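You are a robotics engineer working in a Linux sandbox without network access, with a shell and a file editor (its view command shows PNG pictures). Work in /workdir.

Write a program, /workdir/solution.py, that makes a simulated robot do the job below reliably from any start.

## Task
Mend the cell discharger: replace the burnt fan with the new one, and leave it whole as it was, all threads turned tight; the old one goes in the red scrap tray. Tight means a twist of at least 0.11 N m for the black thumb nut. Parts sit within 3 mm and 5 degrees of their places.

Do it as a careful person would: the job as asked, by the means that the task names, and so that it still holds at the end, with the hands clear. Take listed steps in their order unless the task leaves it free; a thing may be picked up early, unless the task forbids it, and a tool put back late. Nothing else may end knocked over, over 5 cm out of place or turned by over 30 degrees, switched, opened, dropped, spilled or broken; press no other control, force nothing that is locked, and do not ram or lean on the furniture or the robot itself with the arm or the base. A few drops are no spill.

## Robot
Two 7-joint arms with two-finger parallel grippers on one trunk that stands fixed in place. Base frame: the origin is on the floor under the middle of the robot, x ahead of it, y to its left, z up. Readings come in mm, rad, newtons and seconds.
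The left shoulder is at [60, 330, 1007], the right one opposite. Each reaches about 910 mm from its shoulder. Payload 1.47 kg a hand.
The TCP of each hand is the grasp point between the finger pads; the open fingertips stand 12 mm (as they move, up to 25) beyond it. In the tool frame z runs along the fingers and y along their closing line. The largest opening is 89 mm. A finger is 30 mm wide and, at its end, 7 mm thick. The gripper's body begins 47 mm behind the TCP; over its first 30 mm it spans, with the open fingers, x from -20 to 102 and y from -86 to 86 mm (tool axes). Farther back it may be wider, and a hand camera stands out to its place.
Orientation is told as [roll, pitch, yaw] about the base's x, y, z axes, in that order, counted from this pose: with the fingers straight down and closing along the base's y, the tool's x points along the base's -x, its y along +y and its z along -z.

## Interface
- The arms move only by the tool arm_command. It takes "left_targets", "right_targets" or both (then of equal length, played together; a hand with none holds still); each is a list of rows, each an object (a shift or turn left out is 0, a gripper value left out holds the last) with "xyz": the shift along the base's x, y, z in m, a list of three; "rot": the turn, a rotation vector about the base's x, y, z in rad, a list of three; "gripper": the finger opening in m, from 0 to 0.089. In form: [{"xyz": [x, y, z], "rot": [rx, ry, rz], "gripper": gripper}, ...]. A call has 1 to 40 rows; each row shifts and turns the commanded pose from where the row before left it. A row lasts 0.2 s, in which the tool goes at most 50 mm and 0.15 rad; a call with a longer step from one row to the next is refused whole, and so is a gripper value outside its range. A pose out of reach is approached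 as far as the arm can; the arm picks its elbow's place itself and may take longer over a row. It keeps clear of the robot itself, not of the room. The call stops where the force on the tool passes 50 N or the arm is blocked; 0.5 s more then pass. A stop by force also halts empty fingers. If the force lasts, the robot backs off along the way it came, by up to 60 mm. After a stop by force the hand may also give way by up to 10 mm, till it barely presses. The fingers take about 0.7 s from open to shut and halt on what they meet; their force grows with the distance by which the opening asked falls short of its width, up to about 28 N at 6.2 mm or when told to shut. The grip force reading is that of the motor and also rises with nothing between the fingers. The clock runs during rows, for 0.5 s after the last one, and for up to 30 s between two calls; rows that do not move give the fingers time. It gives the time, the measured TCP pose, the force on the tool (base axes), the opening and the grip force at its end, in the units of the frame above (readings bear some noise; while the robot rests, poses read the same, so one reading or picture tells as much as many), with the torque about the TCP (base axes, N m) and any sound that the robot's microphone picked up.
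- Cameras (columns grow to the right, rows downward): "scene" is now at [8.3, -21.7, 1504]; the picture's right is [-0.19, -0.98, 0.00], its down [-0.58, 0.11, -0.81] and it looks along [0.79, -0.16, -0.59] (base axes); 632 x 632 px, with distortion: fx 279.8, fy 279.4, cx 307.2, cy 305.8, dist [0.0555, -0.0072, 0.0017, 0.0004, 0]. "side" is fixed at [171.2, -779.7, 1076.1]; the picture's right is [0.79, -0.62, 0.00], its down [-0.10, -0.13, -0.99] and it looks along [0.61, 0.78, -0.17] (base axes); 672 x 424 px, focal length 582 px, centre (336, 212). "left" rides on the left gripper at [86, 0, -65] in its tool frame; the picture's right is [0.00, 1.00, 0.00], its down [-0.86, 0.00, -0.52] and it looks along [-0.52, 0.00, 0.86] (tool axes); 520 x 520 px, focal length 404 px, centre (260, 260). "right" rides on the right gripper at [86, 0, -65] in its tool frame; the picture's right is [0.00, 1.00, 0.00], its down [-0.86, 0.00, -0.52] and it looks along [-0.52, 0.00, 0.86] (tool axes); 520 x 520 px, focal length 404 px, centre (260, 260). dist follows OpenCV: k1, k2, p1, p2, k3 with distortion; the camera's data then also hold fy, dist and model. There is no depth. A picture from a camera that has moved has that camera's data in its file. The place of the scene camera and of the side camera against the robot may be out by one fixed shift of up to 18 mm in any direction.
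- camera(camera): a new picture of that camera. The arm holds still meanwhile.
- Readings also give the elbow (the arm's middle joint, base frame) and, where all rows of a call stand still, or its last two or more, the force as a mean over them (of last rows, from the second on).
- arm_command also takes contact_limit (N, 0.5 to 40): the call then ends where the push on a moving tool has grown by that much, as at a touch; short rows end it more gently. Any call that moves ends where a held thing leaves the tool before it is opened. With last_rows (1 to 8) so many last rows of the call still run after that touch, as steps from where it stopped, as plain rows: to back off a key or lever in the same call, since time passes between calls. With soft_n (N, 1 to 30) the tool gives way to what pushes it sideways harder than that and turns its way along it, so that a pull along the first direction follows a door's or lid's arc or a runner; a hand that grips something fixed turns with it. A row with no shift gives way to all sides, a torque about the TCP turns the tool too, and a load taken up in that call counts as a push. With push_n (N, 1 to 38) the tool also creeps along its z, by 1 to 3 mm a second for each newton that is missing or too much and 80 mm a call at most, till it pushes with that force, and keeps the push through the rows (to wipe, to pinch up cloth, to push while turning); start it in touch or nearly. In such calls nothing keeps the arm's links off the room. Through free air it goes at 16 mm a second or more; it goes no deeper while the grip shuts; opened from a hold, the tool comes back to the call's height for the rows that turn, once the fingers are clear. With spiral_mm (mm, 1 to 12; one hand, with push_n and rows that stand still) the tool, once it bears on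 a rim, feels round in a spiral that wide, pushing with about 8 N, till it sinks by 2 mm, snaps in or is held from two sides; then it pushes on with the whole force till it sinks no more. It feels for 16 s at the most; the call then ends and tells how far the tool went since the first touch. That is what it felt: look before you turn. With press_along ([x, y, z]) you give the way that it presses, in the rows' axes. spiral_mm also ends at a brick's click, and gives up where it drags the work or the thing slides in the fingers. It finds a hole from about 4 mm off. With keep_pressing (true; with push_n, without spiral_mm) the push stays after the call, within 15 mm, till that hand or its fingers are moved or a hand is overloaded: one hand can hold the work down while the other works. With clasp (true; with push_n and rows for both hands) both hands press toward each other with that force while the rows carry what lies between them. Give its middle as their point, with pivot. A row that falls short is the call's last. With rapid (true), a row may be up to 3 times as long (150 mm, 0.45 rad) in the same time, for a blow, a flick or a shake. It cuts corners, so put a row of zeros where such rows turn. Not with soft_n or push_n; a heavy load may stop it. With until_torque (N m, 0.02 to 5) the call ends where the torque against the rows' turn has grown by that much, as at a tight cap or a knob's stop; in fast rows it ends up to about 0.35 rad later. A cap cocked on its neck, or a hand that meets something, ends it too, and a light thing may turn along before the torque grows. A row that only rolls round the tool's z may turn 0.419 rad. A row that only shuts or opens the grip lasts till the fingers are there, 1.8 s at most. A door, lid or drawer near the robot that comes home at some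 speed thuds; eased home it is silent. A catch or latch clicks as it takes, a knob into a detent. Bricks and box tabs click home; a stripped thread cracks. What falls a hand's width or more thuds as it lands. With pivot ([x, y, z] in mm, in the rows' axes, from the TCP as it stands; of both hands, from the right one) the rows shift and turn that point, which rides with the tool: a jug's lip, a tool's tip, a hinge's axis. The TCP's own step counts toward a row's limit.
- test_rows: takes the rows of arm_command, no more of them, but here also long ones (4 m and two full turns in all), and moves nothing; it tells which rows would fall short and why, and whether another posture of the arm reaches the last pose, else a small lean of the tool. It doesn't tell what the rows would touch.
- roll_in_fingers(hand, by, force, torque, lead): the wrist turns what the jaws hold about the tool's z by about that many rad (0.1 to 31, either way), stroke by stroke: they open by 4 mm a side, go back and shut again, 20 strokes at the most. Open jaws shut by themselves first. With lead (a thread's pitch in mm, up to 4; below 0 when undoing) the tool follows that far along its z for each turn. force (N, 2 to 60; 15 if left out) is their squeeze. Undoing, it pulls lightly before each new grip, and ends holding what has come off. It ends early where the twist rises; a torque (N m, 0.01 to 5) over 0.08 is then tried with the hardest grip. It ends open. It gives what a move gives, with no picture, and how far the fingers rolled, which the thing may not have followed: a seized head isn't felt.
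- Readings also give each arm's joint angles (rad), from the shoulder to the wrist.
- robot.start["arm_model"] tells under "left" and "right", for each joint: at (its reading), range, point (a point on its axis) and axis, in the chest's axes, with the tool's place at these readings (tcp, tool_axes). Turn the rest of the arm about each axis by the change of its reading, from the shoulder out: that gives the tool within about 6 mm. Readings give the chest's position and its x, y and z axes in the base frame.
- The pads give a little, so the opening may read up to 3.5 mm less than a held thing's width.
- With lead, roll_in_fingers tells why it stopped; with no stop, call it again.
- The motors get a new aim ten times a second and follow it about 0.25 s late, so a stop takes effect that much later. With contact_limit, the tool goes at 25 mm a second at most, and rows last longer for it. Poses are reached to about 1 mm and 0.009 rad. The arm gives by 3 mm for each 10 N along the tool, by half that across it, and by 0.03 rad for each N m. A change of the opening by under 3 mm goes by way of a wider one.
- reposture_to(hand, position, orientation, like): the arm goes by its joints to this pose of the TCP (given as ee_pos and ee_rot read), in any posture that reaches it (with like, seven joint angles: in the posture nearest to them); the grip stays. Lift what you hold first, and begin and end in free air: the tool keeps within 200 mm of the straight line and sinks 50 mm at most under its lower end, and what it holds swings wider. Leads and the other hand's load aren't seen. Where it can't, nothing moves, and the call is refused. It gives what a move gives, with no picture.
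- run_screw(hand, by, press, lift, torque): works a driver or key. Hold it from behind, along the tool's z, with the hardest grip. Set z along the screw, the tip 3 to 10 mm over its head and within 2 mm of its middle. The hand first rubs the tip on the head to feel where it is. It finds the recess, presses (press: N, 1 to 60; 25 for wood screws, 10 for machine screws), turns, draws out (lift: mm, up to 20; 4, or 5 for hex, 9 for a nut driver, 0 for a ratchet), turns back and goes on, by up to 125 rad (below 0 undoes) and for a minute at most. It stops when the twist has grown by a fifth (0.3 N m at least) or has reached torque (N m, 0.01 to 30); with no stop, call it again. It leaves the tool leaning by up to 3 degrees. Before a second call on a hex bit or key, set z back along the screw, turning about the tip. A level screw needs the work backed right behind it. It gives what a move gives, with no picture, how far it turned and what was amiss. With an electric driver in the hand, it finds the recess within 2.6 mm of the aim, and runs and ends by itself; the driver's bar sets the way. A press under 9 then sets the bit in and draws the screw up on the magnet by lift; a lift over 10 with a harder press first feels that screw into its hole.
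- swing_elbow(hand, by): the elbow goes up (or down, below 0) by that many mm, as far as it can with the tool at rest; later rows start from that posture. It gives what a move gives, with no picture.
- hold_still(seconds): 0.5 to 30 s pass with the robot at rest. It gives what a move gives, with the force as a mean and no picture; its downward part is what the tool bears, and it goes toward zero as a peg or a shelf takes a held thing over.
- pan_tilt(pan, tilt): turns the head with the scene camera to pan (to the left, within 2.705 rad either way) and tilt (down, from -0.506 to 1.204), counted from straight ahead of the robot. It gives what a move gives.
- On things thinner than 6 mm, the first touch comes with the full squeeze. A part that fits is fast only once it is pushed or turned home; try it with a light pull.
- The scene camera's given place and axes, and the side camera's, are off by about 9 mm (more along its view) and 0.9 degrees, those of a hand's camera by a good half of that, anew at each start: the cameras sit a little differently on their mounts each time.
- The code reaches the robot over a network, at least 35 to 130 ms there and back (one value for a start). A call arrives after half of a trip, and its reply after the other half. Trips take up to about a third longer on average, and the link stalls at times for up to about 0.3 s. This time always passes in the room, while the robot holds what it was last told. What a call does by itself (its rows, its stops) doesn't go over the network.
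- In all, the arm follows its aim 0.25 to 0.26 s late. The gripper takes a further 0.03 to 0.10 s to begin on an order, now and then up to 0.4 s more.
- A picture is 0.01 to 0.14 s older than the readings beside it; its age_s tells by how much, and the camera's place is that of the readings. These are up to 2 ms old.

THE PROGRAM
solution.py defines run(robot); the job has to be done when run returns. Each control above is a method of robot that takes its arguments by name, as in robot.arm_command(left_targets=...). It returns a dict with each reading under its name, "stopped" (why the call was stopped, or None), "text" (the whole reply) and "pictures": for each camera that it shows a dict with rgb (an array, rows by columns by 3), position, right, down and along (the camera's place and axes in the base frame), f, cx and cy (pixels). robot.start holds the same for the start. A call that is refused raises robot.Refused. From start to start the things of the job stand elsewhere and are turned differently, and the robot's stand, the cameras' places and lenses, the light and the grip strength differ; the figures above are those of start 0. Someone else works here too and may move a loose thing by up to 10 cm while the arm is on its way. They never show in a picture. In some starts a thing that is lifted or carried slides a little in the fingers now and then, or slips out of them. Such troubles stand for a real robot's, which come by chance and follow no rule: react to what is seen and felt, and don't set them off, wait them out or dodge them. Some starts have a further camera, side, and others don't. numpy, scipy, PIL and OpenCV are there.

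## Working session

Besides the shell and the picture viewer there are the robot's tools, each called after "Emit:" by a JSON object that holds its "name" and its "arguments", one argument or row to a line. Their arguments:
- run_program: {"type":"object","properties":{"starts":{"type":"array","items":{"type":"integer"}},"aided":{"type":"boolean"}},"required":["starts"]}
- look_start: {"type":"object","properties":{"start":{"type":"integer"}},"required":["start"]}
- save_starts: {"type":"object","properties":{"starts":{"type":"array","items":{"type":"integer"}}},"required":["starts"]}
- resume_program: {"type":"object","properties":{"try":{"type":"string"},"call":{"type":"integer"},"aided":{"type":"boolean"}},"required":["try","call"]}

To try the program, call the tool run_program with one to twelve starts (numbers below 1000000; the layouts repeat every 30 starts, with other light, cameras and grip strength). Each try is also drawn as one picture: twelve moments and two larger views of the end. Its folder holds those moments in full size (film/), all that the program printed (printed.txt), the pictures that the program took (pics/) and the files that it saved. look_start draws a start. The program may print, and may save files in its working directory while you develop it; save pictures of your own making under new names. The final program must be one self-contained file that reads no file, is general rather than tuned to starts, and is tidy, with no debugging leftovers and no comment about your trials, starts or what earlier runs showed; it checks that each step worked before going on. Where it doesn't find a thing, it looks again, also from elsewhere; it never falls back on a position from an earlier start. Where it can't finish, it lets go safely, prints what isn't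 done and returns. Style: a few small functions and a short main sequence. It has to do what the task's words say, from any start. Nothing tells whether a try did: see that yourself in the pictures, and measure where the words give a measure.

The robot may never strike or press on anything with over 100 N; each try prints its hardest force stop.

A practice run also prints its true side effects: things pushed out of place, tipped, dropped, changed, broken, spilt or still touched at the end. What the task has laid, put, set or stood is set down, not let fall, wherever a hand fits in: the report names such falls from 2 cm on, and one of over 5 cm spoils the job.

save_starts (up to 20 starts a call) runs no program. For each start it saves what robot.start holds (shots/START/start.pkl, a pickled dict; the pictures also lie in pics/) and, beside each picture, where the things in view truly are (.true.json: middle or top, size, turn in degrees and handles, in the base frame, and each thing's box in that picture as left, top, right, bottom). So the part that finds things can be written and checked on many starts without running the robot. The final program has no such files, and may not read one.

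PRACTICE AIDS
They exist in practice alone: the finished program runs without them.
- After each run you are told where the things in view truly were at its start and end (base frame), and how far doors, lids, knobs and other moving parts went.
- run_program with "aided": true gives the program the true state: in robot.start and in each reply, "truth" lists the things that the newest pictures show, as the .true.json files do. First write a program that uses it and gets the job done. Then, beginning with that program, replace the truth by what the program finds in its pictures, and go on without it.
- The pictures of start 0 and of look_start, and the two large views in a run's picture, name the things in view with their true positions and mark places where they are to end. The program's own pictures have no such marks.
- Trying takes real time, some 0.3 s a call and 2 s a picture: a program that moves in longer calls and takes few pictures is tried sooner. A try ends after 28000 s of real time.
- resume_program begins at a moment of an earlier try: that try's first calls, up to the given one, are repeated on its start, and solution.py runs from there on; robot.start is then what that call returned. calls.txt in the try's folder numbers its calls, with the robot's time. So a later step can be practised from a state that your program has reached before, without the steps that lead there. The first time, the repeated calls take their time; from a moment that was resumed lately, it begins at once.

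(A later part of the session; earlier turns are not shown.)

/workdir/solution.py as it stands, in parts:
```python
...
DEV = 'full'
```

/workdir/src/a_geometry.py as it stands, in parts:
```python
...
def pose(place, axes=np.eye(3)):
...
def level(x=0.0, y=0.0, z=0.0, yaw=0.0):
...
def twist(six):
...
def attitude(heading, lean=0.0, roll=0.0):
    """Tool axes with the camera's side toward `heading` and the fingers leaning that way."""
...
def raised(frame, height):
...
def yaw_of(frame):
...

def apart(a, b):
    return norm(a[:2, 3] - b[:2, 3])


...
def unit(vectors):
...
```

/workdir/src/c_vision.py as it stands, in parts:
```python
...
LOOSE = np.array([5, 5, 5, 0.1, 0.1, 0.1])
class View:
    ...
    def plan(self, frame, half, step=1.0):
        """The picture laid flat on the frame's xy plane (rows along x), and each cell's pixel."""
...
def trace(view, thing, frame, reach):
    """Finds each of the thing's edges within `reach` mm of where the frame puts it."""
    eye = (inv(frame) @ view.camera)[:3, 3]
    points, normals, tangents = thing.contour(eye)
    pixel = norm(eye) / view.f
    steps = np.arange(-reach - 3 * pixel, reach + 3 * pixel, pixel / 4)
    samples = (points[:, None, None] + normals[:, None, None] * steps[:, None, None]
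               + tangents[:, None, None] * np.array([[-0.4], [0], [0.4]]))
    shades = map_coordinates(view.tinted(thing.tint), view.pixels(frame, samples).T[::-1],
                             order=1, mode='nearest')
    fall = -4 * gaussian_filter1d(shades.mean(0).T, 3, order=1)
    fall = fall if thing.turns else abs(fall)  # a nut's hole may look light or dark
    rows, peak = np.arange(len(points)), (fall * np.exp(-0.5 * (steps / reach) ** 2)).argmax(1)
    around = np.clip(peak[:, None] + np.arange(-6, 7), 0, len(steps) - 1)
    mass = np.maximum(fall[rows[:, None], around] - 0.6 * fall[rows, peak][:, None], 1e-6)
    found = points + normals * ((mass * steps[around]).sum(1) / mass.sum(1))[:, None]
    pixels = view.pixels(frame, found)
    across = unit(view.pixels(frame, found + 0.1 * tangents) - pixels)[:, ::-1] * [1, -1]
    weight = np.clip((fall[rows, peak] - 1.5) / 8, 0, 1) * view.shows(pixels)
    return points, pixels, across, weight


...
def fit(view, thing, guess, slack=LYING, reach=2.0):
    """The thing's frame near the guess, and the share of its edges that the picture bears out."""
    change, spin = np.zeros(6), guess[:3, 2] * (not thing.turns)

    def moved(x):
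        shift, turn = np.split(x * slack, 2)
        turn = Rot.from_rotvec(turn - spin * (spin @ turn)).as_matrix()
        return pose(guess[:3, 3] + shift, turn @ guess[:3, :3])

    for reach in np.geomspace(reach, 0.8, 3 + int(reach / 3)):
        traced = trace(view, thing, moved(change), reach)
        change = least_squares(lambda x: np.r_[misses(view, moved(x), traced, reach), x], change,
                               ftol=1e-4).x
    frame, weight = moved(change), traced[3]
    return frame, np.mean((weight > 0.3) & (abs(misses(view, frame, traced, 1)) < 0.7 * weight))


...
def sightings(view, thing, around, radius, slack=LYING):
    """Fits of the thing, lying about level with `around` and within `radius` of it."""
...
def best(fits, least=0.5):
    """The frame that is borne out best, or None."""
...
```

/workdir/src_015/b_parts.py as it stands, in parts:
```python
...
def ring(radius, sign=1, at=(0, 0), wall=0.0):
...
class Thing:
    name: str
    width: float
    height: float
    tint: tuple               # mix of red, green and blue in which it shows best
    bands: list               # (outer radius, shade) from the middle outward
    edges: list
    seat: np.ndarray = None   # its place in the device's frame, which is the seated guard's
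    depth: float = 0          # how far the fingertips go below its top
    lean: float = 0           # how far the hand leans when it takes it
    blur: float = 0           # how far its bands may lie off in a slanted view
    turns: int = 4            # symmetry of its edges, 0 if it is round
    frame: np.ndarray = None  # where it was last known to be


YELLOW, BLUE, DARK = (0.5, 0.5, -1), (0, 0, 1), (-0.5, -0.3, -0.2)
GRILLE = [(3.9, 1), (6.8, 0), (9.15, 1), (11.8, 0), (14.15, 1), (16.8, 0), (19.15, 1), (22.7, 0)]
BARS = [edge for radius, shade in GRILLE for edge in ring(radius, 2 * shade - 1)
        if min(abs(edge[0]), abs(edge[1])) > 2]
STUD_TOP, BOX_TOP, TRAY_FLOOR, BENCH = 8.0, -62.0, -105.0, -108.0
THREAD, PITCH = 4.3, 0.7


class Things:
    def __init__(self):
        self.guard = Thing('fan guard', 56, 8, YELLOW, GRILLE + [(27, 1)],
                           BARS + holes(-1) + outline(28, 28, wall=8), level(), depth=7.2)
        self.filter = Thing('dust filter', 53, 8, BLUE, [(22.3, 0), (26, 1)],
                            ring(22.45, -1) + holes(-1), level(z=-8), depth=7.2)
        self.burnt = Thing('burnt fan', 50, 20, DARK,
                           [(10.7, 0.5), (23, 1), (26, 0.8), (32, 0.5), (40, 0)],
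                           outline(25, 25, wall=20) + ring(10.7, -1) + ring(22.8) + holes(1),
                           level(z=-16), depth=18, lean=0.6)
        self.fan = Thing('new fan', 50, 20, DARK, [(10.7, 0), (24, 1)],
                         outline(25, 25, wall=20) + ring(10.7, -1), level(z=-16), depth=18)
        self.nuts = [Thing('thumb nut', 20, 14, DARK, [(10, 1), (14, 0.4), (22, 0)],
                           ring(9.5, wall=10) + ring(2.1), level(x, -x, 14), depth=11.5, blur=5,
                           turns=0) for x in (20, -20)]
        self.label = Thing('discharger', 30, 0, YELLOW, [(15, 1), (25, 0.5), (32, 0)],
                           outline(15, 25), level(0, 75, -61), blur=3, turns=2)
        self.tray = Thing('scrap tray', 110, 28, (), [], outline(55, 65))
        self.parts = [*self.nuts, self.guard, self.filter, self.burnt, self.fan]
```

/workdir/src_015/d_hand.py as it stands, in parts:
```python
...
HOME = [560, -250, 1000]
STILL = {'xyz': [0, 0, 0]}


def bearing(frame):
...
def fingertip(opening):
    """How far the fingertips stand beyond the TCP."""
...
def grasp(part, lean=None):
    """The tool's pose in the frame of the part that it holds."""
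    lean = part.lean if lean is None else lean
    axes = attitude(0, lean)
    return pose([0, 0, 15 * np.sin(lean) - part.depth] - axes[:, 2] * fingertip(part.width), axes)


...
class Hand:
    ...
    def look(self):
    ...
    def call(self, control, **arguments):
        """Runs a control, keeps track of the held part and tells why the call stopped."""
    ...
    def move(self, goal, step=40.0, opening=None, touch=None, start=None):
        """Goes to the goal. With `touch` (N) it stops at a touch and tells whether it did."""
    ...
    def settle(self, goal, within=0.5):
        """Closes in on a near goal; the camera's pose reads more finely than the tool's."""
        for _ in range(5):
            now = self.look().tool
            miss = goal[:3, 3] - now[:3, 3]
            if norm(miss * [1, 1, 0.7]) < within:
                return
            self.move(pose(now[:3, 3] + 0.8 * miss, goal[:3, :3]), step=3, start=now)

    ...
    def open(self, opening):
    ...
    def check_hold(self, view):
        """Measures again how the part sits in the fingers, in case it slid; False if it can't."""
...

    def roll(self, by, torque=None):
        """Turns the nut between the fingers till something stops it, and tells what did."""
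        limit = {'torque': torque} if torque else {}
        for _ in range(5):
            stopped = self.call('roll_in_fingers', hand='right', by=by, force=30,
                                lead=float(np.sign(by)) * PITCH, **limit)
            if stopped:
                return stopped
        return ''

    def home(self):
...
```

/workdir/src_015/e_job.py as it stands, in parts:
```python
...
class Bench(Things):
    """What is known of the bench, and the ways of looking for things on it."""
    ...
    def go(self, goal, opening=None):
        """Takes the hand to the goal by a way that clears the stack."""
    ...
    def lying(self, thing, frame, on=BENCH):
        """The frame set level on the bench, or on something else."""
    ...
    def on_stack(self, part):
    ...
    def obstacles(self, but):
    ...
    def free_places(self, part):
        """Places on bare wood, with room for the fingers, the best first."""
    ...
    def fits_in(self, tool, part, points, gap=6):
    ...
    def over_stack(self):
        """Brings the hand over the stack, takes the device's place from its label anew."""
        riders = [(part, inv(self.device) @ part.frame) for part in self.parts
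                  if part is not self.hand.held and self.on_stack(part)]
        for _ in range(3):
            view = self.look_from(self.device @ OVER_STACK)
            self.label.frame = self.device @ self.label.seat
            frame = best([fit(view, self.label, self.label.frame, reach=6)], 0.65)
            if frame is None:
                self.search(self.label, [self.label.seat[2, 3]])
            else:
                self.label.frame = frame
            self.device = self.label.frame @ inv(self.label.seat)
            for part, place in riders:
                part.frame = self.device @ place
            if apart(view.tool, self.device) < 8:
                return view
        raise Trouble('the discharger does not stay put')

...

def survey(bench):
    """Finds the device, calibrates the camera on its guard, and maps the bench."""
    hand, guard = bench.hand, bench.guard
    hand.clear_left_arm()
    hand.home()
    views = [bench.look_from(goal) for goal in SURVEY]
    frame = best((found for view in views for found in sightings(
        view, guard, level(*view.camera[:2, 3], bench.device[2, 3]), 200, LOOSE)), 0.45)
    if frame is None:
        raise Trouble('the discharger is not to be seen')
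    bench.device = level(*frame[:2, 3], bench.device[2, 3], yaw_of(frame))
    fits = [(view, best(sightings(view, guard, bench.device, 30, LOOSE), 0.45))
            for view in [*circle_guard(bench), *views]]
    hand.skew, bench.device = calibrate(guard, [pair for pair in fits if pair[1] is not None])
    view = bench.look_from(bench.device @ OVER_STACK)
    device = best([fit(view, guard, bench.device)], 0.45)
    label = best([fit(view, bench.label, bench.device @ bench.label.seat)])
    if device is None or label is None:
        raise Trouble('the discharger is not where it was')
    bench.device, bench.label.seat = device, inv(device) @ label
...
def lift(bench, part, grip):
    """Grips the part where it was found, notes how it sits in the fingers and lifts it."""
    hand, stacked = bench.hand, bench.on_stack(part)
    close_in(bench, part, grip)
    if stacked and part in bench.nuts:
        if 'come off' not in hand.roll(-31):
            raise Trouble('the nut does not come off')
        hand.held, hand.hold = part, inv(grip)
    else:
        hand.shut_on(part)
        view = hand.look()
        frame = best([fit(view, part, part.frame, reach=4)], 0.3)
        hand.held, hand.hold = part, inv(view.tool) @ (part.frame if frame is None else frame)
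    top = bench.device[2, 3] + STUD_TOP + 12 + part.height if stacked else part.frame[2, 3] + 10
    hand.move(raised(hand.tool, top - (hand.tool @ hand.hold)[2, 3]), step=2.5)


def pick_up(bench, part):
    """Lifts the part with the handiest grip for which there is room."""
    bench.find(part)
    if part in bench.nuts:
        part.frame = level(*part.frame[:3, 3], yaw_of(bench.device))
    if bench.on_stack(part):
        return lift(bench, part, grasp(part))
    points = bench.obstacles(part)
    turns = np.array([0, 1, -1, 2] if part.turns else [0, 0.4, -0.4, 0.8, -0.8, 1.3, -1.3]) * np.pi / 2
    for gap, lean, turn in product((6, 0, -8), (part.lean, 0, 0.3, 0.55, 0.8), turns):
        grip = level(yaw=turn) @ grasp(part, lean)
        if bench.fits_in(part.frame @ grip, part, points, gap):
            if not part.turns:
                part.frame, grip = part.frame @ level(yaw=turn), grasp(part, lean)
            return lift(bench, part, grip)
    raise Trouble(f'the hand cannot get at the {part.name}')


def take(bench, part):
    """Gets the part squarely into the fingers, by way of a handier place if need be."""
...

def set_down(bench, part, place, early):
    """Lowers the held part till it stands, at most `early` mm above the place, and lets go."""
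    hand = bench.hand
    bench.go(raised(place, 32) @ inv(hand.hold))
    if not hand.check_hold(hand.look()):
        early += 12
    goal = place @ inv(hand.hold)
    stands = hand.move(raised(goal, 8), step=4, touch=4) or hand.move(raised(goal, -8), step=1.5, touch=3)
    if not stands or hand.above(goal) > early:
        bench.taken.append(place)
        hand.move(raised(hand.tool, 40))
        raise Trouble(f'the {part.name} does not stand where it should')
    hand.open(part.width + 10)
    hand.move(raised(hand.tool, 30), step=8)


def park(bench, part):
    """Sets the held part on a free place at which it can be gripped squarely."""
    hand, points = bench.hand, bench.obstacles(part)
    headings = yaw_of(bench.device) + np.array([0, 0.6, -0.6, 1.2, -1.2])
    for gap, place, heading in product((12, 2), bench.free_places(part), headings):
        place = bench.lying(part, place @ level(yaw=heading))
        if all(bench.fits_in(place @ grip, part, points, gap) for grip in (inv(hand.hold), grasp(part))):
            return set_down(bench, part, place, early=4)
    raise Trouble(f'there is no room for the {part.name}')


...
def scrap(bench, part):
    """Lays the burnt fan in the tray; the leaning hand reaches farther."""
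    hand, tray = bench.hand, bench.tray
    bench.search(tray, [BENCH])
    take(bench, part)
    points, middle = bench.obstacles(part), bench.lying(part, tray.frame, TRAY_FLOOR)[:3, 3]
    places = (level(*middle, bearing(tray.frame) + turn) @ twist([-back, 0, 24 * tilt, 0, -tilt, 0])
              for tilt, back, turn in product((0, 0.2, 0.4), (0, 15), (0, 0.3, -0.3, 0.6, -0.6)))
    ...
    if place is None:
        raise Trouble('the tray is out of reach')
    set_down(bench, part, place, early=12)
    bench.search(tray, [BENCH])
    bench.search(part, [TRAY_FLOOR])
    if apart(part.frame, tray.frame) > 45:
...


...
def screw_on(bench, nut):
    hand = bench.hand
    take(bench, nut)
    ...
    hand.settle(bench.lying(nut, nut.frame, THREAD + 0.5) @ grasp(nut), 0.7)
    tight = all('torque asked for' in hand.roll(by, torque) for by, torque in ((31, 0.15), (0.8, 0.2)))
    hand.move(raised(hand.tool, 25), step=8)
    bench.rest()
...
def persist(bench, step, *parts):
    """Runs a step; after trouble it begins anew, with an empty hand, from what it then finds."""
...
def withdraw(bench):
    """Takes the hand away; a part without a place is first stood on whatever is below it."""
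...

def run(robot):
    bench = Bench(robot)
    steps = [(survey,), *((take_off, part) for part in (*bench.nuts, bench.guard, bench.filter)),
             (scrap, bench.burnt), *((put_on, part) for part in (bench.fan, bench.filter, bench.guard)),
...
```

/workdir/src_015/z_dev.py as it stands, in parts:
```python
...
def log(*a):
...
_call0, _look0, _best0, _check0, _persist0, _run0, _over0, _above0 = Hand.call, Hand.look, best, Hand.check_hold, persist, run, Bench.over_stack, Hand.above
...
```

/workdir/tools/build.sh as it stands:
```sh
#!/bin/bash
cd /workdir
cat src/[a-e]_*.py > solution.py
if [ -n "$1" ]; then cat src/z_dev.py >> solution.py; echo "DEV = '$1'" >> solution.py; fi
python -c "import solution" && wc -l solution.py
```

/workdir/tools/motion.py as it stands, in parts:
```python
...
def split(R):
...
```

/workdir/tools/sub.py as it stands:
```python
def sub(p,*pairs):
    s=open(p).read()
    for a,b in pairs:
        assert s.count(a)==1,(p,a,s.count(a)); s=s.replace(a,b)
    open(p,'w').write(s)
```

```bash
cd /workdir && cp src_015/b_parts.py src/b_parts.py && cat > /tmp/ed1.py <<'EOF'
import sys; sys.path.insert(0,'/workdir/tools')
from sub import sub
sub('/workdir/src/b_parts.py',
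("""    frame: np.ndarray = None  # where it was last known to be
""",
'''    frame: np.ndarray = None  # where it was last known to be
    tilts = ()                # other ways in which it comes to rest

    def contour(self, eye):
        """Points of its edges as seen from `eye`, with their normals and tangents."""
        edges = np.array(self.edges, float)
        points, normals = edges[:, :3], edges[:, 3:] * [1, 1, 0]
        points[:, 2] -= edges[:, 5] * (((eye - points) * normals).sum(1) > 0)
        return points, normals, np.cross([0, 0, 1], normals)


class Nut(Thing):
    """A knurled head on a collar; it may come to rest on the rims of both, or on its side."""
    tilts = (0.8, np.pi / 2)
    solid = np.array([(x, y, z) for radius, z in ((9.5, 0), (9.8, -0.3), (9.8, -9.7), (6, -14))
                      for x, y, *_ in ring(radius)])

    def contour(self, eye):
        """Its silhouette, and the hole in the face that is turned to the eye."""
        solid, ray = self.solid, unit(eye + [0.01, 0, 7])
        side = unit(np.cross([0, 0, 1], ray))
        flat = solid @ np.c_[side, np.cross(ray, side)]
        corners = ConvexHull(flat).vertices
        corners = np.r_[corners, corners[0]]
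        way = np.r_[0, norm(np.diff(flat[corners], axis=0), axis=1).cumsum()]
        before, points, after = (
            np.transpose([np.interp(np.linspace(0, way[-1], 48, endpoint=False) + ahead, way[:-1], axis,
                                    period=way[-1]) for axis in solid[corners[:-1]].T])
            for ahead in (-1, 0, 1))
        normals = unit(np.cross(after - before, ray))
        hole = super().contour(eye)
        hole[0][:, 2] = 0 if ray[2] > 0 else -self.height
        return [np.vstack(pair) for pair in zip((points, normals, np.cross(ray, normals)), hole)]

    def tipped(self, frame, tilt):
        """Its frame when it has leaned forward from standing at `frame`."""
        axes = Rot.from_euler('y', tilt).as_matrix()
        x, _, z = (self.solid @ axes.T).T
        return frame @ pose([-(x.min() + x.max()) / 2, 0, -self.height - z.min()], axes)
'''),
("""        self.nuts = [Thing('thumb nut', 20, 14, DARK, [(10, 1), (14, 0.4), (22, 0)],
                           ring(9.5, wall=10) + ring(2.1), level(x, -x, 14), depth=11.5, blur=5,
                           turns=0) for x in (20, -20)]
""",
"""        self.nuts = [Nut('thumb nut', 20, 14, DARK, [(10, 1), (14, 0.4), (22, 0)], ring(2.1),
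                         level(x, -x, 14), depth=11.5, blur=5, turns=0) for x in (20, -20)]
"""))
EOF
python /tmp/ed1.py; cat /tmp/n5.py; echo -----; cat /tmp/n2.py; echo ----; cat tools/nuttest.py; ls runs runs/015* | head -50
```

```text
exec(open('tools/t.py').read())
def tl(f): a=f[:3,2]; return '(%.1f %.1f %.1f tilt %d az %d)'%(*carried(f,[0,0,-7]),np.degrees(np.arccos(a[2].clip(-1,1))),np.degrees(np.arctan2(a[1],a[0])))
run='015_start5'; s=state(run); nut=nuts[0]; ims=[]
for k,c,r in ((102,(610,-358),130),(104,(615,-307),130),(105,(615,-307),25),(112,(652,-339),130),(113,(652,-339),25),(114,(652,-339),130),(119,(652,-339),260),(115,(652,-339),260),(116,(741,39),130)):
    v=View(pic(nth(run,k)),s['skew']); t=time.time()
    F=sorted(sightings(v,nut,level(*c,753.8),r),key=lambda f:-f[1])
    print(k,'%.1fs'%(time.time()-t),*['%s %.2f'%(tl(f),sh) for f,sh in F[:3]])
    if k in (104,105,112,113):
        f=F[0][0]; u=(v.pixels(f,[0,0,-7])*5).astype(int); ims.append((255*(draw(v,nut,f,5)[u[1]-200:u[1]+200,u[0]-200:u[0]+200]/255)**.5).astype('uint8'))
cv2.imwrite('v/a.png',np.hstack(ims))
-----
exec(open('tools/t.py').read())
import re
SINK=np.array([0,0,5,0,0,0]); HELD=np.array([5, 1, 5, 0.01, 0.15, 0.01])
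run='014_start2'; s=state(run); nut=nuts[0]
for g,k in ((99,100),(136,137)):
    v=View(pic(nth(run,g)),s['skew']); 
    f0=best(sightings(v,nut,level(*v.tool[:2,3],s['device'][2,3]-108+14,yaw_of(v.tool)),10)); 
    f0=level(*f0[:3,3],yaw_of(v.tool)); hold=inv(v.tool)@f0; print('hold',hold[:3,3],fit(v,nut,f0)[1], 'free',show(inv(f0)@fit(v,nut,f0,HELD)[0]))
    w=View(pic(nth(run,k)),s['skew']); e=w.tool@hold
    for sl in (SINK,HELD):
        f,sh=fit(w,nut,e,sl); print(show(inv(e)@f),sh)
----
exec(open('tools/t.py').read())
import re
nut=nuts[0]; R={}
for d in sorted(glob.glob('runs/015_start*')):
    run=d[5:]
    if not os.path.exists(d+'/state.pkl'): continue
    s=state(run); step=''; k=0
    for l in open(d+'/log.txt'):
        if 'STEP' in l: step=l
        if m:=re.search(r'PIC(\d+)',l): k=int(m.group(1))
        if 'nut' in step and (m:=re.match(r'\s+FIT (\S+) \[(.*?)\] s(\S+)',l)) and 'over_stack' not in l and float(m.group(3))>.55 and not (run.endswith('t5') and k>111):
            x=np.array(m.group(2).split(),float); f=level(*x[:3],np.radians(x[5])); v=View(pic(nth(run,k)),s['skew']); kind='>'.join(m.group(1).split('>')[-2:])
            g,sh=fit(v,nut,f); e=[sh,*(inv(v.tool)@g-inv(v.tool)@f)[:2,3],fit(v,nut,g,LOOSE,3)[1]-sh]
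            if 'seen' in kind:
                F=[q for q in sightings(v,nut,f,130)]; near=[q for q in F if apart(q[0],f)<15]; b=max(near,key=lambda q:q[1]); e+=[b[0][2,2]>.99, max([q[1] for q in F if apart(q[0],f)>15 and q[1]<.75] or [0])]
            R.setdefault(kind,[]).append(e)
for k,v in R.items(): v=np.array(v,float); print(k,len(v),'min',v.min(0),'med',np.median(v,0),'max',v.max(0))
runs:
003_start0
004_start0
005_start0
006_start0
007_start0
008_start32
008_start33
008_start34
008_start40
008_start44
008_start48
008_start50
008_start52
008_start54
008_start56
008_start57
008_start58
009_start0
010_start0
011_start0
012_start0
013_start0
013_start10
013_start14
013_start18
013_start2
013_start20
013_start24
013_start27
013_start28
013_start29
013_start3
013_start5
014_start0
014_start2
014_start28
014_start29
015_start0
015_start1
015_start10
015_start28
015_start29
015_start3
015_start4
015_start5
015_start6
015_start7
015_start8
015_start9
```

```bash
cd /workdir && python /tmp/n5.py; python /tmp/n2.py; time python tools/nuttest.py
```

```text
102 5.3s (610.2 -357.9 746.8 tilt 0 az 0) 0.74 (639.7 -417.9 746.8 tilt 0 az 0) 0.71 (640.4 -418.4 749.0 tilt 46 az 145) 0.63
104 4.1s (639.7 -417.9 746.8 tilt 0 az 0) 0.72 (615.0 -307.1 746.8 tilt 0 az 0) 0.72 (640.5 -418.4 749.0 tilt 46 az 146) 0.63
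105 1.9s (615.0 -307.1 746.8 tilt 0 az 0) 0.57 (615.3 -307.3 749.0 tilt 45 az -173) 0.38 (615.1 -307.8 749.0 tilt 45 az 138) 0.36
112 4.5s (651.8 -341.1 749.0 tilt 46 az 80) 0.82 (651.4 -340.9 749.1 tilt 47 az 66) 0.80 (652.9 -338.9 749.0 tilt 45 az -138) 0.80
113 1.9s (652.7 -338.7 749.0 tilt 45 az -139) 0.66 (652.9 -339.0 749.5 tilt 51 az -144) 0.64 (650.8 -340.0 749.1 tilt 47 az 27) 0.39
114 4.9s (652.7 -338.8 749.0 tilt 45 az -137) 0.82 (651.1 -340.6 749.0 tilt 46 az 55) 0.80 (651.3 -340.7 749.1 tilt 47 az 73) 0.76
119 3.7s (652.7 -339.1 749.0 tilt 45 az -138) 0.91 (639.8 -418.5 746.8 tilt 0 az 0) 0.81 (652.2 -341.1 749.0 tilt 46 az 100) 0.79
115 4.1s (652.8 -338.9 749.7 tilt 54 az -137) 0.73 (652.9 -339.2 749.6 tilt 89 az -135) 0.63 (651.0 -341.4 746.8 tilt 0 az 0) 0.62
116 4.4s (782.5 -51.4 749.6 tilt 89 az 5) 0.38 (782.3 -52.9 749.6 tilt 89 az -47) 0.38 (637.2 -17.2 749.0 tilt 45 az -86) 0.36
hold [-0.22  0.07 13.67] 0.7647058823529411 free [-0.22  0.06 -0.27 -0.22  0.53 -0.  ]
[ 0.    0.    0.06  0.    0.   -0.  ] 0.8088235294117647
[ 0.04  0.1   0.14 -0.41 -0.59  0.  ] 0.8088235294117647
hold [ 0.2  -0.1  13.51] 0.8823529411764706 free [ 0.25 -0.03  0.24 -0.03 -0.1   0.  ]
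[ 0.    0.    0.02 -0.    0.    0.  ] 0.7058823529411765
[ 0.46 -0.08  0.45 -0.2  -0.43  0.  ] 0.7205882352941176
check_hold>refit 63 min [ 0.65 -0.26 -0.27 -0.09] med [ 0.81 -0.01  0.02  0.01] max [0.99 0.1  0.22 0.22]
find>seated 19 min [ 0.59 -0.13 -0.11 -0.01] med [ 0.72 -0.01 -0.01  0.07] max [0.9  0.05 0.08 0.16]
search>seen 21 min [ 0.72 -0.12 -0.04 -0.07  1.    0.19] med [ 0.88 -0.05  0.14  0.    1.    0.45] max [0.96 0.01 0.27 0.03 1.   0.72]
close_in>refit 19 min [ 0.76 -0.04 -0.16 -0.01] med [ 0.84 -0.    0.01  0.04] max [0.9  0.01 0.25 0.09]
pick_up>lift 19 min [ 0.69 -0.06 -0.09 -0.07] med [ 0.84 -0.    0.   -0.01] max [0.96 0.02 0.06 0.03]
screw_on>seated 16 min [ 0.62 -0.03 -0.08 -0.01] med [0.71 0.01 0.01 0.07] max [0.84 0.08 0.12 0.18]
real	1m33.678s
user	1m29.397s
sys	0m4.103s
```

View /workdir/v/a.png

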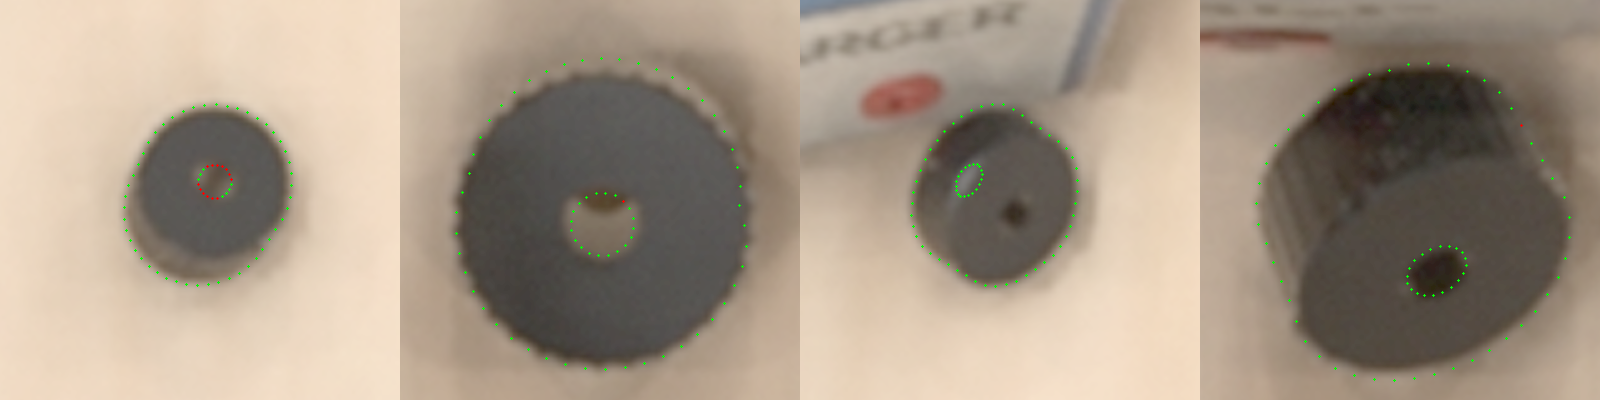

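```bash
cd /workdir && python - <<'EOF'
import sys; sys.path.insert(0,'/workdir/tools')
from sub import sub
sub('/workdir/src/c_vision.py',
("""    fall = fall if thing.turns else abs(fall)  # a nut's hole may look light or dark
""","""    if not thing.turns and upright(frame):
        fall = abs(fall)  # a nut's hole may then look light or dark
"""))
sub('/workdir/src/a_geometry.py',
("""def apart(a, b):""","""def upright(frame):
    return frame[2, 2] > 0.95


def apart(a, b):"""))
EOF
python /tmp/n5.py; cat /tmp/bash_jobs*/*/stdout 2>/dev/null | grep -i "thumb nut" | head -5; grep -n "thumb nut" runs/015_start5/*.txt | head
```

```text
102 4.2s (610.2 -357.9 746.8 tilt 0 az 0) 0.74 (639.7 -417.9 746.8 tilt 0 az 0) 0.71 (640.4 -418.4 749.0 tilt 46 az 145) 0.63
104 5.0s (639.7 -417.9 746.8 tilt 0 az 0) 0.72 (615.0 -307.1 746.8 tilt 0 az 0) 0.72 (640.5 -418.4 749.0 tilt 46 az 146) 0.63
105 1.6s (615.0 -307.1 746.8 tilt 0 az 0) 0.57 (615.3 -307.3 749.0 tilt 45 az -173) 0.38 (615.1 -307.8 749.0 tilt 45 az 138) 0.36
112 4.7s (652.9 -338.9 749.0 tilt 45 az -138) 0.80 (640.0 -418.0 746.8 tilt 0 az 0) 0.71 (640.5 -418.6 749.0 tilt 45 az 131) 0.63
113 2.1s (652.9 -339.0 749.5 tilt 51 az -144) 0.71 (652.7 -338.7 749.0 tilt 45 az -139) 0.66 (650.8 -340.0 749.1 tilt 47 az 27) 0.39
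114 2.9s (652.7 -338.8 749.0 tilt 45 az -137) 0.82 (639.8 -417.8 746.8 tilt 0 az 0) 0.74 (652.0 -339.7 746.8 tilt 0 az 0) 0.60
119 3.5s (652.7 -339.1 749.0 tilt 45 az -138) 0.91 (639.8 -418.5 746.8 tilt 0 az 0) 0.81 (651.8 -339.9 746.8 tilt 0 az 0) 0.76
115 3.8s (652.8 -338.9 749.7 tilt 54 az -138) 0.73 (651.0 -341.4 746.8 tilt 0 az 0) 0.62 (653.0 -339.1 749.6 tilt 89 az -134) 0.60
116 4.9s (637.2 -17.2 749.0 tilt 45 az -86) 0.36 (783.0 -52.7 746.8 tilt 0 az 0) 0.35 (783.8 -54.1 749.6 tilt 89 az 105) 0.35
runs/015_start5/log.txt:40:==STEP take_off thumb nut
runs/015_start5/log.txt:64:   SLID thumb nut [ 0.    0.   -1.39 -0.    0.   -0.  ]
runs/015_start5/log.txt:73:==STEP take_off thumb nut
runs/015_start5/log.txt:101:   SLID thumb nut [ 0.    0.    1.63 -0.    0.    0.  ]
runs/015_start5/log.txt:393:==STEP screw_on thumb nut
runs/015_start5/log.txt:401:!!TROUBLE the thumb nut is no longer there
runs/015_start5/log.txt:423:!!TROUBLE the thumb nut left the fingers
runs/015_start5/log.txt:432:!!TROUBLE the thumb nut is no longer there
runs/015_start5/log.txt:473:!!TROUBLE the thumb nut is not to be seen
runs/015_start5/log.txt:513:!!TROUBLE the thumb nut is not to be seen
```

View /workdir/v/a.png

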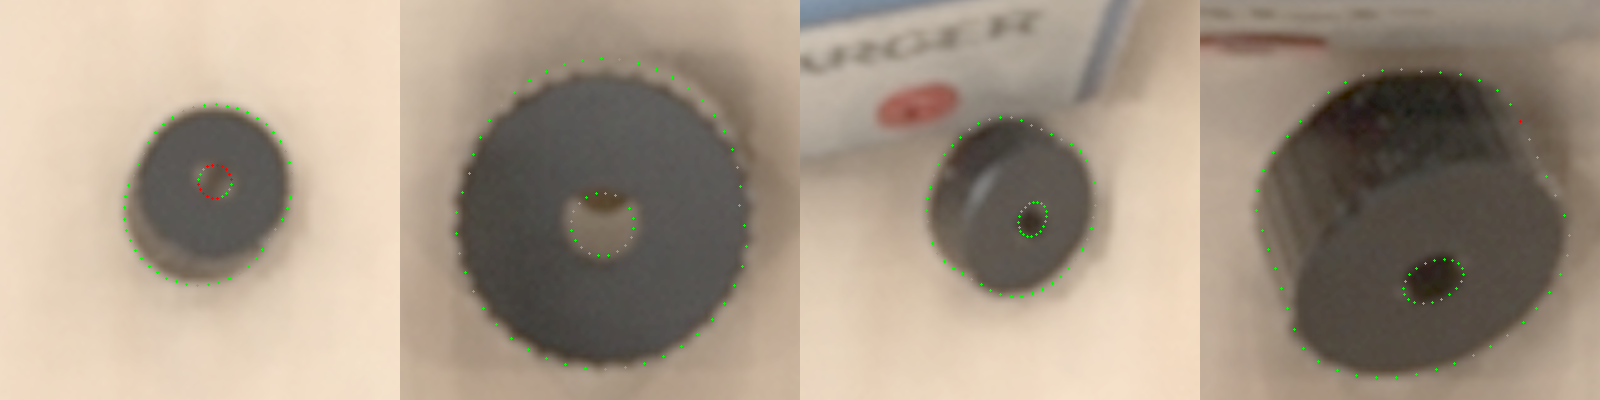

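```bash
cd /workdir && grep -h "roll" runs/015_start6/log.txt | cut -c1-420; cat tools/plan.py; cat tools/stats.py; cat tools/lg.sh
```

```text
#36 take_off>pick_up>lift>roll by=-31 [647.8, -125.5, 877.1] [-0.01, -0.003, 0.26] F [0.9, 0.2, -0.8] o 30.9 j 0.682 -2.791 t 117.6 fingers rolled: -16.232
#37 take_off>pick_up>lift>roll by=-31 [648.0, -125.7, 879.5] [0.0, -0.016, 0.263] F [-0.2, 0.5, 0.0] o 30.9 j 0.644 -2.819 t 189.3 fingers rolled: -15.708
#38 take_off>pick_up>lift>roll by=-31 [648.1, -126.0, 884.7] [0.002, -0.012, 0.262] F [-0.1, 0.5, 0.2] o 20.0 j 0.644 -2.824 t 219.3 fingers rolled: -6.283 stopped: it has come off its thread and is still held
#62 take_off>pick_up>lift>roll by=-31 [620.4, -76.1, 878.0] [-0.018, -0.005, 0.429] F [0.0, 0.9, -0.7] o 30.9 j 0.677 -2.868 t 319.5 fingers rolled: -16.406
#63 take_off>pick_up>lift>roll by=-31 [619.9, -76.6, 879.6] [-0.003, -0.007, 0.43] F [0.4, -0.7, 0.2] o 30.9 j 0.677 -2.88 t 391.4 fingers rolled: -15.708
#64 take_off>pick_up>lift>roll by=-31 [619.0, -76.4, 885.5] [0.002, -0.009, 0.428] F [-0.1, -0.6, 1.0] o 20.0 j 0.684 -2.885 t 421.3 fingers rolled: -6.283 stopped: it has come off its thread and is still held
#310 screw_on>roll by=31 torque=0.15 [647.5, -126.1, 880.4] [0.002, 0.002, 2.74] F [-0.2, -0.4, 0.3] o 28.8 j -0.353 0.606 t 773.8 fingers rolled: 0.14 stopped: the twist at the wrist rose to the torque asked for
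#311 screw_on>roll by=0.8 torque=0.2 [647.6, -126.1, 880.3] [0.0, 0.0, 1.939] F [-1.4, 0.5, 0.9] o 28.8 j -0.403 1.384 t 779.6 fingers rolled: 0.803
#312 screw_on>roll by=0.8 torque=0.2 [647.8, -126.0, 880.2] [0.002, 0.002, 1.141] F [0.5, -0.6, 0.2] o 28.8 j -0.482 2.154 t 785.7 fingers rolled: 0.803
#313 screw_on>roll by=0.8 torque=0.2 [647.8, -125.7, 880.4] [0.0, 0.004, 1.407] F [0.5, 0.1, -0.1] o 28.8 j -0.419 1.915 t 799.0 fingers rolled: 0.803
#314 screw_on>roll by=0.8 torque=0.2 [647.9, -125.7, 880.3] [0.0, 0.004, 0.609] F [0.2, -0.6, 0.6] o 30.7 j -0.517 2.672 t 804.8 fingers rolled: 0.803
#315 screw_on>roll by=0.8 torque=0.2 [647.7, -125.5, 880.5] [0.0, 0.007, 0.773] F [-0.2, -0.3, -0.6] o 29.8 j -0.476 2.525 t 817.2 fingers rolled: 0.803
#339 take>pick_up>lift>roll by=-31 [648.7, -126.2, 890.0] [-0.005, -0.004, 0.246] F [-0.1, -0.2, -0.3] o 19.5 j 0.663 -2.8 t 874.6 fingers rolled: -6.807 stopped: it has come off its thread and is still held
#363 screw_on>roll by=31 torque=0.15 [647.8, -126.6, 877.8] [-0.002, 0.01, 0.576] F [0.8, 0.2, 0.1] o 29.5 j -0.387 2.756 t 959.9 fingers rolled: 17.977
#364 screw_on>roll by=31 torque=0.15 [647.8, -127.4, 876.2] [0.007, 0.014, 0.571] F [0.3, -0.6, -0.5] o 28.7 j -0.389 2.752 t 1029.0 fingers rolled: 18.85
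#365 screw_on>roll by=31 torque=0.15 [648.1, -127.5, 876.2] [0.007, -0.007, 2.203] F [0.7, 0.4, -0.2] o 28.7 j -0.101 1.229 t 1050.3 fingers rolled: 1.117 stopped: the twist at the wrist rose to the torque asked for
#366 screw_on>roll by=0.8 torque=0.2 [647.9, -127.6, 876.2] [0.004, -0.009, 1.981] F [0.3, 0.2, 0.5] o 28.7 j -0.138 1.433 t 1062.3 fingers rolled: 0.017 stopped: the twist at the wrist rose to the torque asked for
#415 screw_on>roll by=31 torque=0.15 [620.0, -77.7, 878.6] [0.014, 0.016, 0.581] F [-0.7, -0.2, -0.6] o 28.7 j -0.367 2.838 t 1180.6 fingers rolled: 17.977
#416 screw_on>roll by=31 torque=0.15 [619.6, -77.9, 876.3] [0.014, 0.002, 0.574] F [0.6, 0.2, 0.7] o 28.7 j -0.365 2.841 t 1239.9 fingers rolled: 15.708
#417 screw_on>roll by=31 torque=0.15 [620.2, -77.1, 876.0] [-0.014, -0.012, -2.929] F [1.0, -0.4, -0.9] o 28.7 j 0.124 0.243 t 1274.5 fingers rolled: 4.311 stopped: the twist at the wrist rose to the torque asked for
#418 screw_on>roll by=0.8 torque=0.2 [620.2, -77.1, 876.1] [-0.009, -0.012, -3.039] F [1.0, 0.4, -0.2] o 28.7 j 0.103 0.349 t 1285.9 fingers rolled: 0.035 stopped: the twist at the wrist rose to the torque asked for
import sys,glob,pickle,json,time; sys.path.insert(0,'/workdir')
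for f in sorted(glob.glob('/workdir/src/[a-e]_*.py')): exec(open(f).read())
np.set_printoptions(precision=0,suppress=True,linewidth=200)
def show(T): return np.r_[T[:3,3],Rot.from_matrix(T[:3,:3]).as_euler('xyz',degrees=True)]
class R: start={}
ims=[]
for d in sorted(glob.glob(f'runs/{sys.argv[1]}_start*'),key=lambda s:int(s.split('start')[1])):
    s=pickle.load(open(d+'/state.pkl','rb')); b=Bench(R); b.device,b.room,b.slope,b.floor=s['device'],s['room'],s['slope'],s['floor']; b.fan.frame,b.tray.frame=s['fan'],s['tray']
    for p in b.parts[:-1]: p.frame=b.device@p.seat
    im=cv2.cvtColor(np.uint8(np.clip(b.room*2+60*(b.room>0),0,200)),cv2.COLOR_GRAY2BGR)
    px=lambda p:tuple(int(v) for v in ((p[:2]-b.floor[:2,3]+MAP_HALF)/MAP_STEP)[::-1])
    def set_down(b,part,place,early):
        part.frame=place; cv2.circle(im,px(place[:3,3]),int(part.width*.3),{b.fan:(255,0,255),b.burnt:(255,0,0)}.get(part,(0,255,255)),2)
        if early>5: out.append('tray pitch%d turn%d'%(show(place)[4],np.degrees(yaw_of(place)-bearing(b.tray.frame))))
    def lift(b,part,grip):
        b.hand.hold=inv(grip)
        if norm(grip-grasp(part))>.01: out.append('%s lean%.2f turn%d'%(part.name[:3],norm(tilt_and_heading(grip)[0]),np.degrees(tilt_and_heading(grip)[1])))
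    b.find=lambda p:None; b.search=lambda *a:None; b.rest=lambda:None; out=[]
    for p in b.slope[b.slope[:,2]<b.floor[2,3]+1]: cv2.circle(im,px(p),1,(0,0,255),-1)
    t=time.time()
    try:
        for p in b.parts[:4]: take_off(b,p)
        take_off(b,b.burnt); scrap(b,b.burnt)
        b.fan.frame=b.fan.frame@level(yaw=np.pi/2*(len(ims)%4))
        for p in (b.fan,b.filter,b.guard,*b.nuts): take(b,p); p.frame=b.device@p.seat
    except Trouble as t2: out.append(str(t2))
    print(d[5:],'%.1fs'%(time.time()-t),out)
    ims.append(im[::-1,::-1][40:380,60:420])
ims+=[0*ims[0]]*(-len(ims)%4)
cv2.imwrite('v/a.png',np.vstack([np.hstack(ims[k:k+4]) for k in range(0,len(ims),4)]))
import sys,glob,re,collections
import numpy as np
S=collections.defaultdict(list)
for d in sorted(glob.glob(f'/workdir/runs/{sys.argv[1]}_start*'),key=lambda s:int(s.split('start')[1])):
    step=''; out=[]
    for l in open(d+'/log.txt'):
        if l.startswith('==STEP'): step=l.split()[1][:6]+' '+l.split()[-1]
        if m:=re.match(r'\s+FIT (\S+) \[.*?\] s(\S+)',l):
            who='>'.join(m.group(1).split('>')[-2:])
            if 'survey' not in m.group(1): S[who+' '+(step.split()[-1] if 'over_stack' not in who else '')].append(float(m.group(2)))
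        if m:=re.match(r'\s+ABOVE (\S+) (\S+)',l): S['ABOVE '+m.group(1).split('>')[-1]+' '+step.split()[-1]].append(float(m.group(2)))
        if 'SLID' in l: out.append(step+' slid'+re.sub(r'\s+',' ',l[l.index('['):].strip()))
        if 'push_n' in l: out.append(step+' SPIRAL')
        if 'TROUBLE' in l: out.append(step+' !!'+l[10:].strip())
    print(d.split('start')[1],'; '.join(out)[:int(sys.argv[2]) if len(sys.argv)>2 else 600])
if len(sys.argv)>3:
  for k in sorted(S): v=np.array(S[k]); print('%-40s n%d'%(k,len(v)),np.round(np.percentile(v,[0,10,50,90,100]),2))
#!/bin/bash
# lg.sh run from_regex count
sed -n "/$2/,\$p" /workdir/runs/$1/log.txt | sed 's/F \[[^]]*\] //; s/ j [-0-9. ]* t / t /' | grep -v -E "travel>move|settle>move|settle PIC" | head -${3:-30} | cut -c1-${4:-170}
```

```bash
cd /workdir && cat > /tmp/ed2.py <<'EOF'
import sys; sys.path.insert(0,'/workdir/tools')
from sub import sub
sub('/workdir/src/b_parts.py',
('''        return frame @ pose([-(x.min() + x.max()) / 2, 0, -self.height - z.min()], axes)
''','''        return frame @ pose([-(x.min() + x.max()) / 2, 0, -self.height - z.min()], axes)

    def standing(self):
        """The frame from which it has leaned forward to where it lies."""
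        return self.frame @ inv(self.tipped(level(), np.arccos(self.frame[2, 2])))
'''))
sub('/workdir/src/c_vision.py',
('''    change, spin = np.zeros(6), guess[:3, 2] * (not thing.turns)

    def moved(x):
        shift, turn = np.split(x * slack, 2)
        turn = Rot.from_rotvec(turn - spin * (spin @ turn)).as_matrix()
        return pose(guess[:3, 3] + shift, turn @ guess[:3, :3])
''','''    change, slack = np.zeros(6), slack * [1, 1, 1, 1, 1, thing.turns > 0 or not upright(guess)]

    def moved(x):
        return level(*guess[:3, 3]) @ twist(x * slack) @ level(*-guess[:3, 3]) @ guess
'''))
sub('/workdir/src/d_hand.py',
('''    axes = attitude(0, lean)
    return pose([0, 0, 15 * np.sin(lean) - part.depth] - axes[:, 2] * fingertip(part.width), axes)
''','''    axes, corner = attitude(0, lean), 15 * np.sin(lean)
    return pose([corner, 0, corner - part.depth] - axes[:, 2] * fingertip(part.width), axes)


def grips(part):
    """Ways to take a loose part, the handiest first: the hand's turn against it, and the tool's pose."""
    if part.turns or upright(part.frame):
        turns = np.array([0, 1, -1, 2] if part.turns else [0, .4, -.4, .8, -.8, 1.3, -1.3, 1.7, -1.7])
        stand, ways = part.frame, product((part.lean, 0, 0.3, 0.55, 0.8), turns * np.pi / 2, [0])
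    else:
        stand, ways = part.standing(), RIGHTING
    return [(turn, stand @ level(yaw=turn) @ level(ahead) @ grasp(part, lean)) for lean, turn, ahead in ways]
'''),
('''STILL = {'xyz': [0, 0, 0]}
''','''STILL = {'xyz': [0, 0, 0]}
RIGHTING = [(0, 0, 10), (0.8, np.pi, 0), (0.55, np.pi, 0), (0.3, 0, 6), (0, np.pi, -8)]  # lean, turn, shift
'''),
('''    def roll(self, by, torque=None):
        """Turns the nut between the fingers till something stops it, and tells what did."""
        limit = {'torque': torque} if torque else {}
        for _ in range(5):
            stopped = self.call('roll_in_fingers', hand='right', by=by, force=30,
                                lead=float(np.sign(by)) * PITCH, **limit)
            if stopped:
                return stopped
        return ''
''','''    def roll(self, by, **limit):
        """Turns the nut between the fingers, and tells what stopped it."""
        lead = float(np.sign(by)) * PITCH
        return self.call('roll_in_fingers', hand='right', by=by, force=30, lead=lead, **limit) or ''

    def unscrew(self):
        return any('come off' in self.roll(-31) for _ in range(5))

    def tighten(self):
        """Runs the nut down till the twist rises, and till it also stands a harder twist."""
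        return any(all('torque asked for' in self.roll(by, torque=torque)
                       for by, torque in ((31, 0.15), (0.8, 0.2))) for _ in range(6))
'''))
sub('/workdir/src/e_job.py',
('''def survey(bench):''','''def rough_sightings(view, guard, around, radius):
    """Fits of the guard at several heights, since the camera is not yet calibrated."""
    return [found for height in (0, -6, 6, -12, 12)
            for found in sightings(view, guard, raised(around, height), radius, LOOSE)]


def survey(bench):'''),
('''    frame = best((found for view in views for found in sightings(
        view, guard, level(*view.camera[:2, 3], bench.device[2, 3]), 200, LOOSE)), 0.45)
''','''    frame = best((found for view in views for found in rough_sightings(
        view, guard, level(*view.camera[:2, 3], bench.device[2, 3]), 200)), 0.45)
'''),
('''best(sightings(view, guard, bench.device, 30, LOOSE), 0.45))''','''best(rough_sightings(view, guard, bench.device, 30), 0.45))'''),
('''    if stacked and part in bench.nuts:
        if 'come off' not in hand.roll(-31):
''','''    if part in bench.nuts and apart(part.frame, bench.device @ part.seat) < 5:
        if not hand.unscrew():
'''),
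('''    if part in bench.nuts:
        part.frame = level(*part.frame[:3, 3], yaw_of(bench.device))
    if bench.on_stack(part):
        return lift(bench, part, grasp(part))
    points = bench.obstacles(part)
    turns = np.array([0, 1, -1, 2] if part.turns else [0, 0.4, -0.4, 0.8, -0.8, 1.3, -1.3]) * np.pi / 2
    for gap, lean, turn in product((6, 0, -8), (part.lean, 0, 0.3, 0.55, 0.8), turns):
        grip = level(yaw=turn) @ grasp(part, lean)
        if bench.fits_in(part.frame @ grip, part, points, gap):
            if not part.turns:
                part.frame, grip = part.frame @ level(yaw=turn), grasp(part, lean)
            return lift(bench, part, grip)
''','''    if part in bench.nuts and upright(part.frame):
        part.frame = level(*part.frame[:3, 3], yaw_of(bench.device))
    if bench.on_stack(part) and upright(part.frame):
        return lift(bench, part, grasp(part))
    points, gaps = bench.obstacles(part), [-30] if bench.on_stack(part) else [6, 0, -8]
    for gap, (turn, tool) in product(gaps, grips(part)):
        if bench.fits_in(tool, part, points, gap):
            part.frame = part.frame @ level(yaw=0 if part.turns else turn)
            return lift(bench, part, inv(part.frame) @ tool)
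'''),
('''    for _ in range(3):
        pick_up(bench, part)
        if Rot.from_matrix((bench.hand.hold @ grasp(part))[:3, :3]).magnitude() < 0.2:
            return
''','''    for _ in range(5):
        pick_up(bench, part)
        error = bench.hand.hold @ grasp(part)
        if Rot.from_matrix(error[:3, :3]).magnitude() < 0.2 and norm(error[:2, 3]) < 5:
            return
'''),
('''def set_down(bench, part, place, early):
    """Lowers the held part till it stands, at most `early` mm above the place, and lets go."""
    hand = bench.hand
    bench.go(raised(place, 32) @ inv(hand.hold))
    if not hand.check_hold(hand.look()):
        early += 12
''','''def set_down(bench, part, place):
    """Lowers the held part till it stands, and lets go."""
    hand = bench.hand
    bench.go(raised(place, 32) @ inv(hand.hold))
    early = 10 if hand.check_hold(hand.look()) else 16
'''),
('''    """Sets the held part on a free place at which it can be gripped squarely."""
    hand, points = bench.hand, bench.obstacles(part)
''','''    """Sets the held part, as upright as the hand can, on a place where it can be gripped squarely."""
    hand, points = bench.hand, bench.obstacles(part)
    lean = np.arctan2(hand.hold[0, 2], -hand.hold[2, 2])
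    tilt = lean - np.clip(lean, -0.4, 1.0) if part.tilts else 0
'''),
('''        if all(bench.fits_in(place @ grip, part, points, gap) for grip in (inv(hand.hold), grasp(part))):
            return set_down(bench, part, place, early=4)
''','''        stand = part.tipped(place, tilt) if tilt else place
        if all(bench.fits_in(tool, part, points, gap) for tool in (stand @ inv(hand.hold), place @ grasp(part))):
            return set_down(bench, part, stand)
'''),
('''    set_down(bench, part, place, early=12)
''','''    set_down(bench, part, place)
'''),
('''    tight = all('torque asked for' in hand.roll(by, torque) for by, torque in ((31, 0.15), (0.8, 0.2)))
''','''    tight = hand.tighten()
'''))
sub('/workdir/tools/plan.py',
('def set_down(b,part,place,early):','def set_down(b,part,place):'),
("if early>5:","if part is b.burnt and apart(place,b.tray.frame)<30:"))
EOF
python /tmp/ed2.py; python /tmp/n5.py; python tools/plan.py 013; ls runs/015_start*/state.pkl | wc -l
```

```text
102 6.3s (610.2 -357.9 746.8 tilt 0 az 0) 0.74 (639.7 -417.9 746.8 tilt 0 az 0) 0.71 (640.4 -418.3 749.0 tilt 45 az 147) 0.63
104 5.2s (639.7 -417.9 746.8 tilt 0 az 0) 0.72 (615.0 -307.1 746.8 tilt 0 az 0) 0.72 (640.5 -418.4 749.0 tilt 45 az 147) 0.63
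105 1.9s (615.0 -307.1 746.8 tilt 0 az 0) 0.57 (615.3 -307.3 749.0 tilt 45 az -175) 0.39 (615.1 -307.8 749.0 tilt 45 az 135) 0.38
112 4.2s (652.8 -338.9 749.0 tilt 45 az -136) 0.79 (640.0 -418.0 746.8 tilt 0 az 0) 0.71 (653.0 -339.0 749.0 tilt 45 az -151) 0.70
113 2.2s (653.0 -339.0 749.0 tilt 45 az -146) 0.66 (652.9 -338.7 749.0 tilt 45 az -147) 0.45 (650.8 -340.1 749.0 tilt 45 az 33) 0.42
114 4.8s (652.9 -338.9 749.0 tilt 45 az -145) 0.77 (639.8 -417.8 746.8 tilt 0 az 0) 0.74 (640.4 -418.6 749.0 tilt 45 az 131) 0.61
119 3.5s (653.0 -339.1 749.0 tilt 45 az -146) 0.83 (639.8 -418.5 746.8 tilt 0 az 0) 0.81 (651.8 -339.9 746.8 tilt 0 az 0) 0.76
115 4.5s (652.9 -339.3 749.0 tilt 45 az -148) 0.74 (651.0 -341.4 746.8 tilt 0 az 0) 0.62 (649.6 -340.5 749.0 tilt 45 az 13) 0.61
116 4.7s (783.0 -52.7 746.8 tilt 0 az 0) 0.35 (783.8 -54.1 749.6 tilt 89 az 105) 0.35 (637.2 -17.1 749.0 tilt 45 az -86) 0.33
013_start0 0.2s ['tray pitch0 turn0', 'new lean0.30 turn89']
013_start2 0.4s ['tray pitch0 turn0', 'new lean0.30 turn0']
013_start3 0.2s ['tray pitch0 turn0', 'new lean0.55 turn-89']
013_start5 0.2s ['tray pitch0 turn0']
013_start10 0.1s ['tray pitch0 turn0']
013_start14 0.2s ['tray pitch0 turn0', 'new lean0.30 turn0']
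013_start18 0.2s ['tray pitch0 turn0']
013_start20 0.1s ['tray pitch0 turn0', 'new lean0.30 turn180']
013_start24 0.4s ['tray pitch0 turn0', 'new lean0.80 turn180']
013_start27 0.2s ['tray pitch0 turn0']
013_start28 0.2s ['tray pitch0 turn0']
013_start29 0.1s ['tray pitch0 turn0']
10
```

```bash
cd /workdir && python - <<'EOF'
import sys; sys.path.insert(0,'/workdir/tools')
from sub import sub
sub('/workdir/src/e_job.py',("hand.hold[0, 2], -hand.hold[2, 2]","hand.hold[2, 0], -hand.hold[2, 2]"))
sub('/workdir/src/z_dev.py',
("""def run(robot):
    try: _run0(robot)
""","""def _drop(b, nut, lean, turn, height):
    take(b, nut); h = b.hand; points = b.obstacles(nut)
    for place in b.free_places(nut)[5:]:
        stand = nut.tipped(b.lying(nut, place @ level(yaw=bearing(place) + turn)), -lean); tool = raised(stand, height) @ inv(h.hold)
        if b.fits_in(tool, nut, points, 25): break
    b.go(tool); h.open(40); h.move(raised(h.tool, 60)); nut.frame = b.lying(nut, nut.frame)
    r = h.robot.camera(camera='scene'); log('DROPPED', lean, turn, height, [t for t in r.get('truth', []) if 'nut' in str(t.get('name', t))])
def _nutdrop(robot):
    b = Bench(robot); nut = b.nuts[0]; persist(b, survey)
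    for a in ((1.0, 0.0, 8), (1.0, 0.7, 8), (1.35, 0, 14), (1.35, -0.6, 14), (0, 0, 100), (0.4, 0, 100), (0.8, 0, 60)):
        if not persist(b, lambda b, n: _drop(b, n, *a), nut): break
    persist(b, screw_on, nut); withdraw(b)
def run(robot):
    try: (_nutdrop if DEV == 'nutdrop' else _run0)(robot)
"""))
EOF
tools/build.sh nutdrop
```

```text
979 solution.py
```

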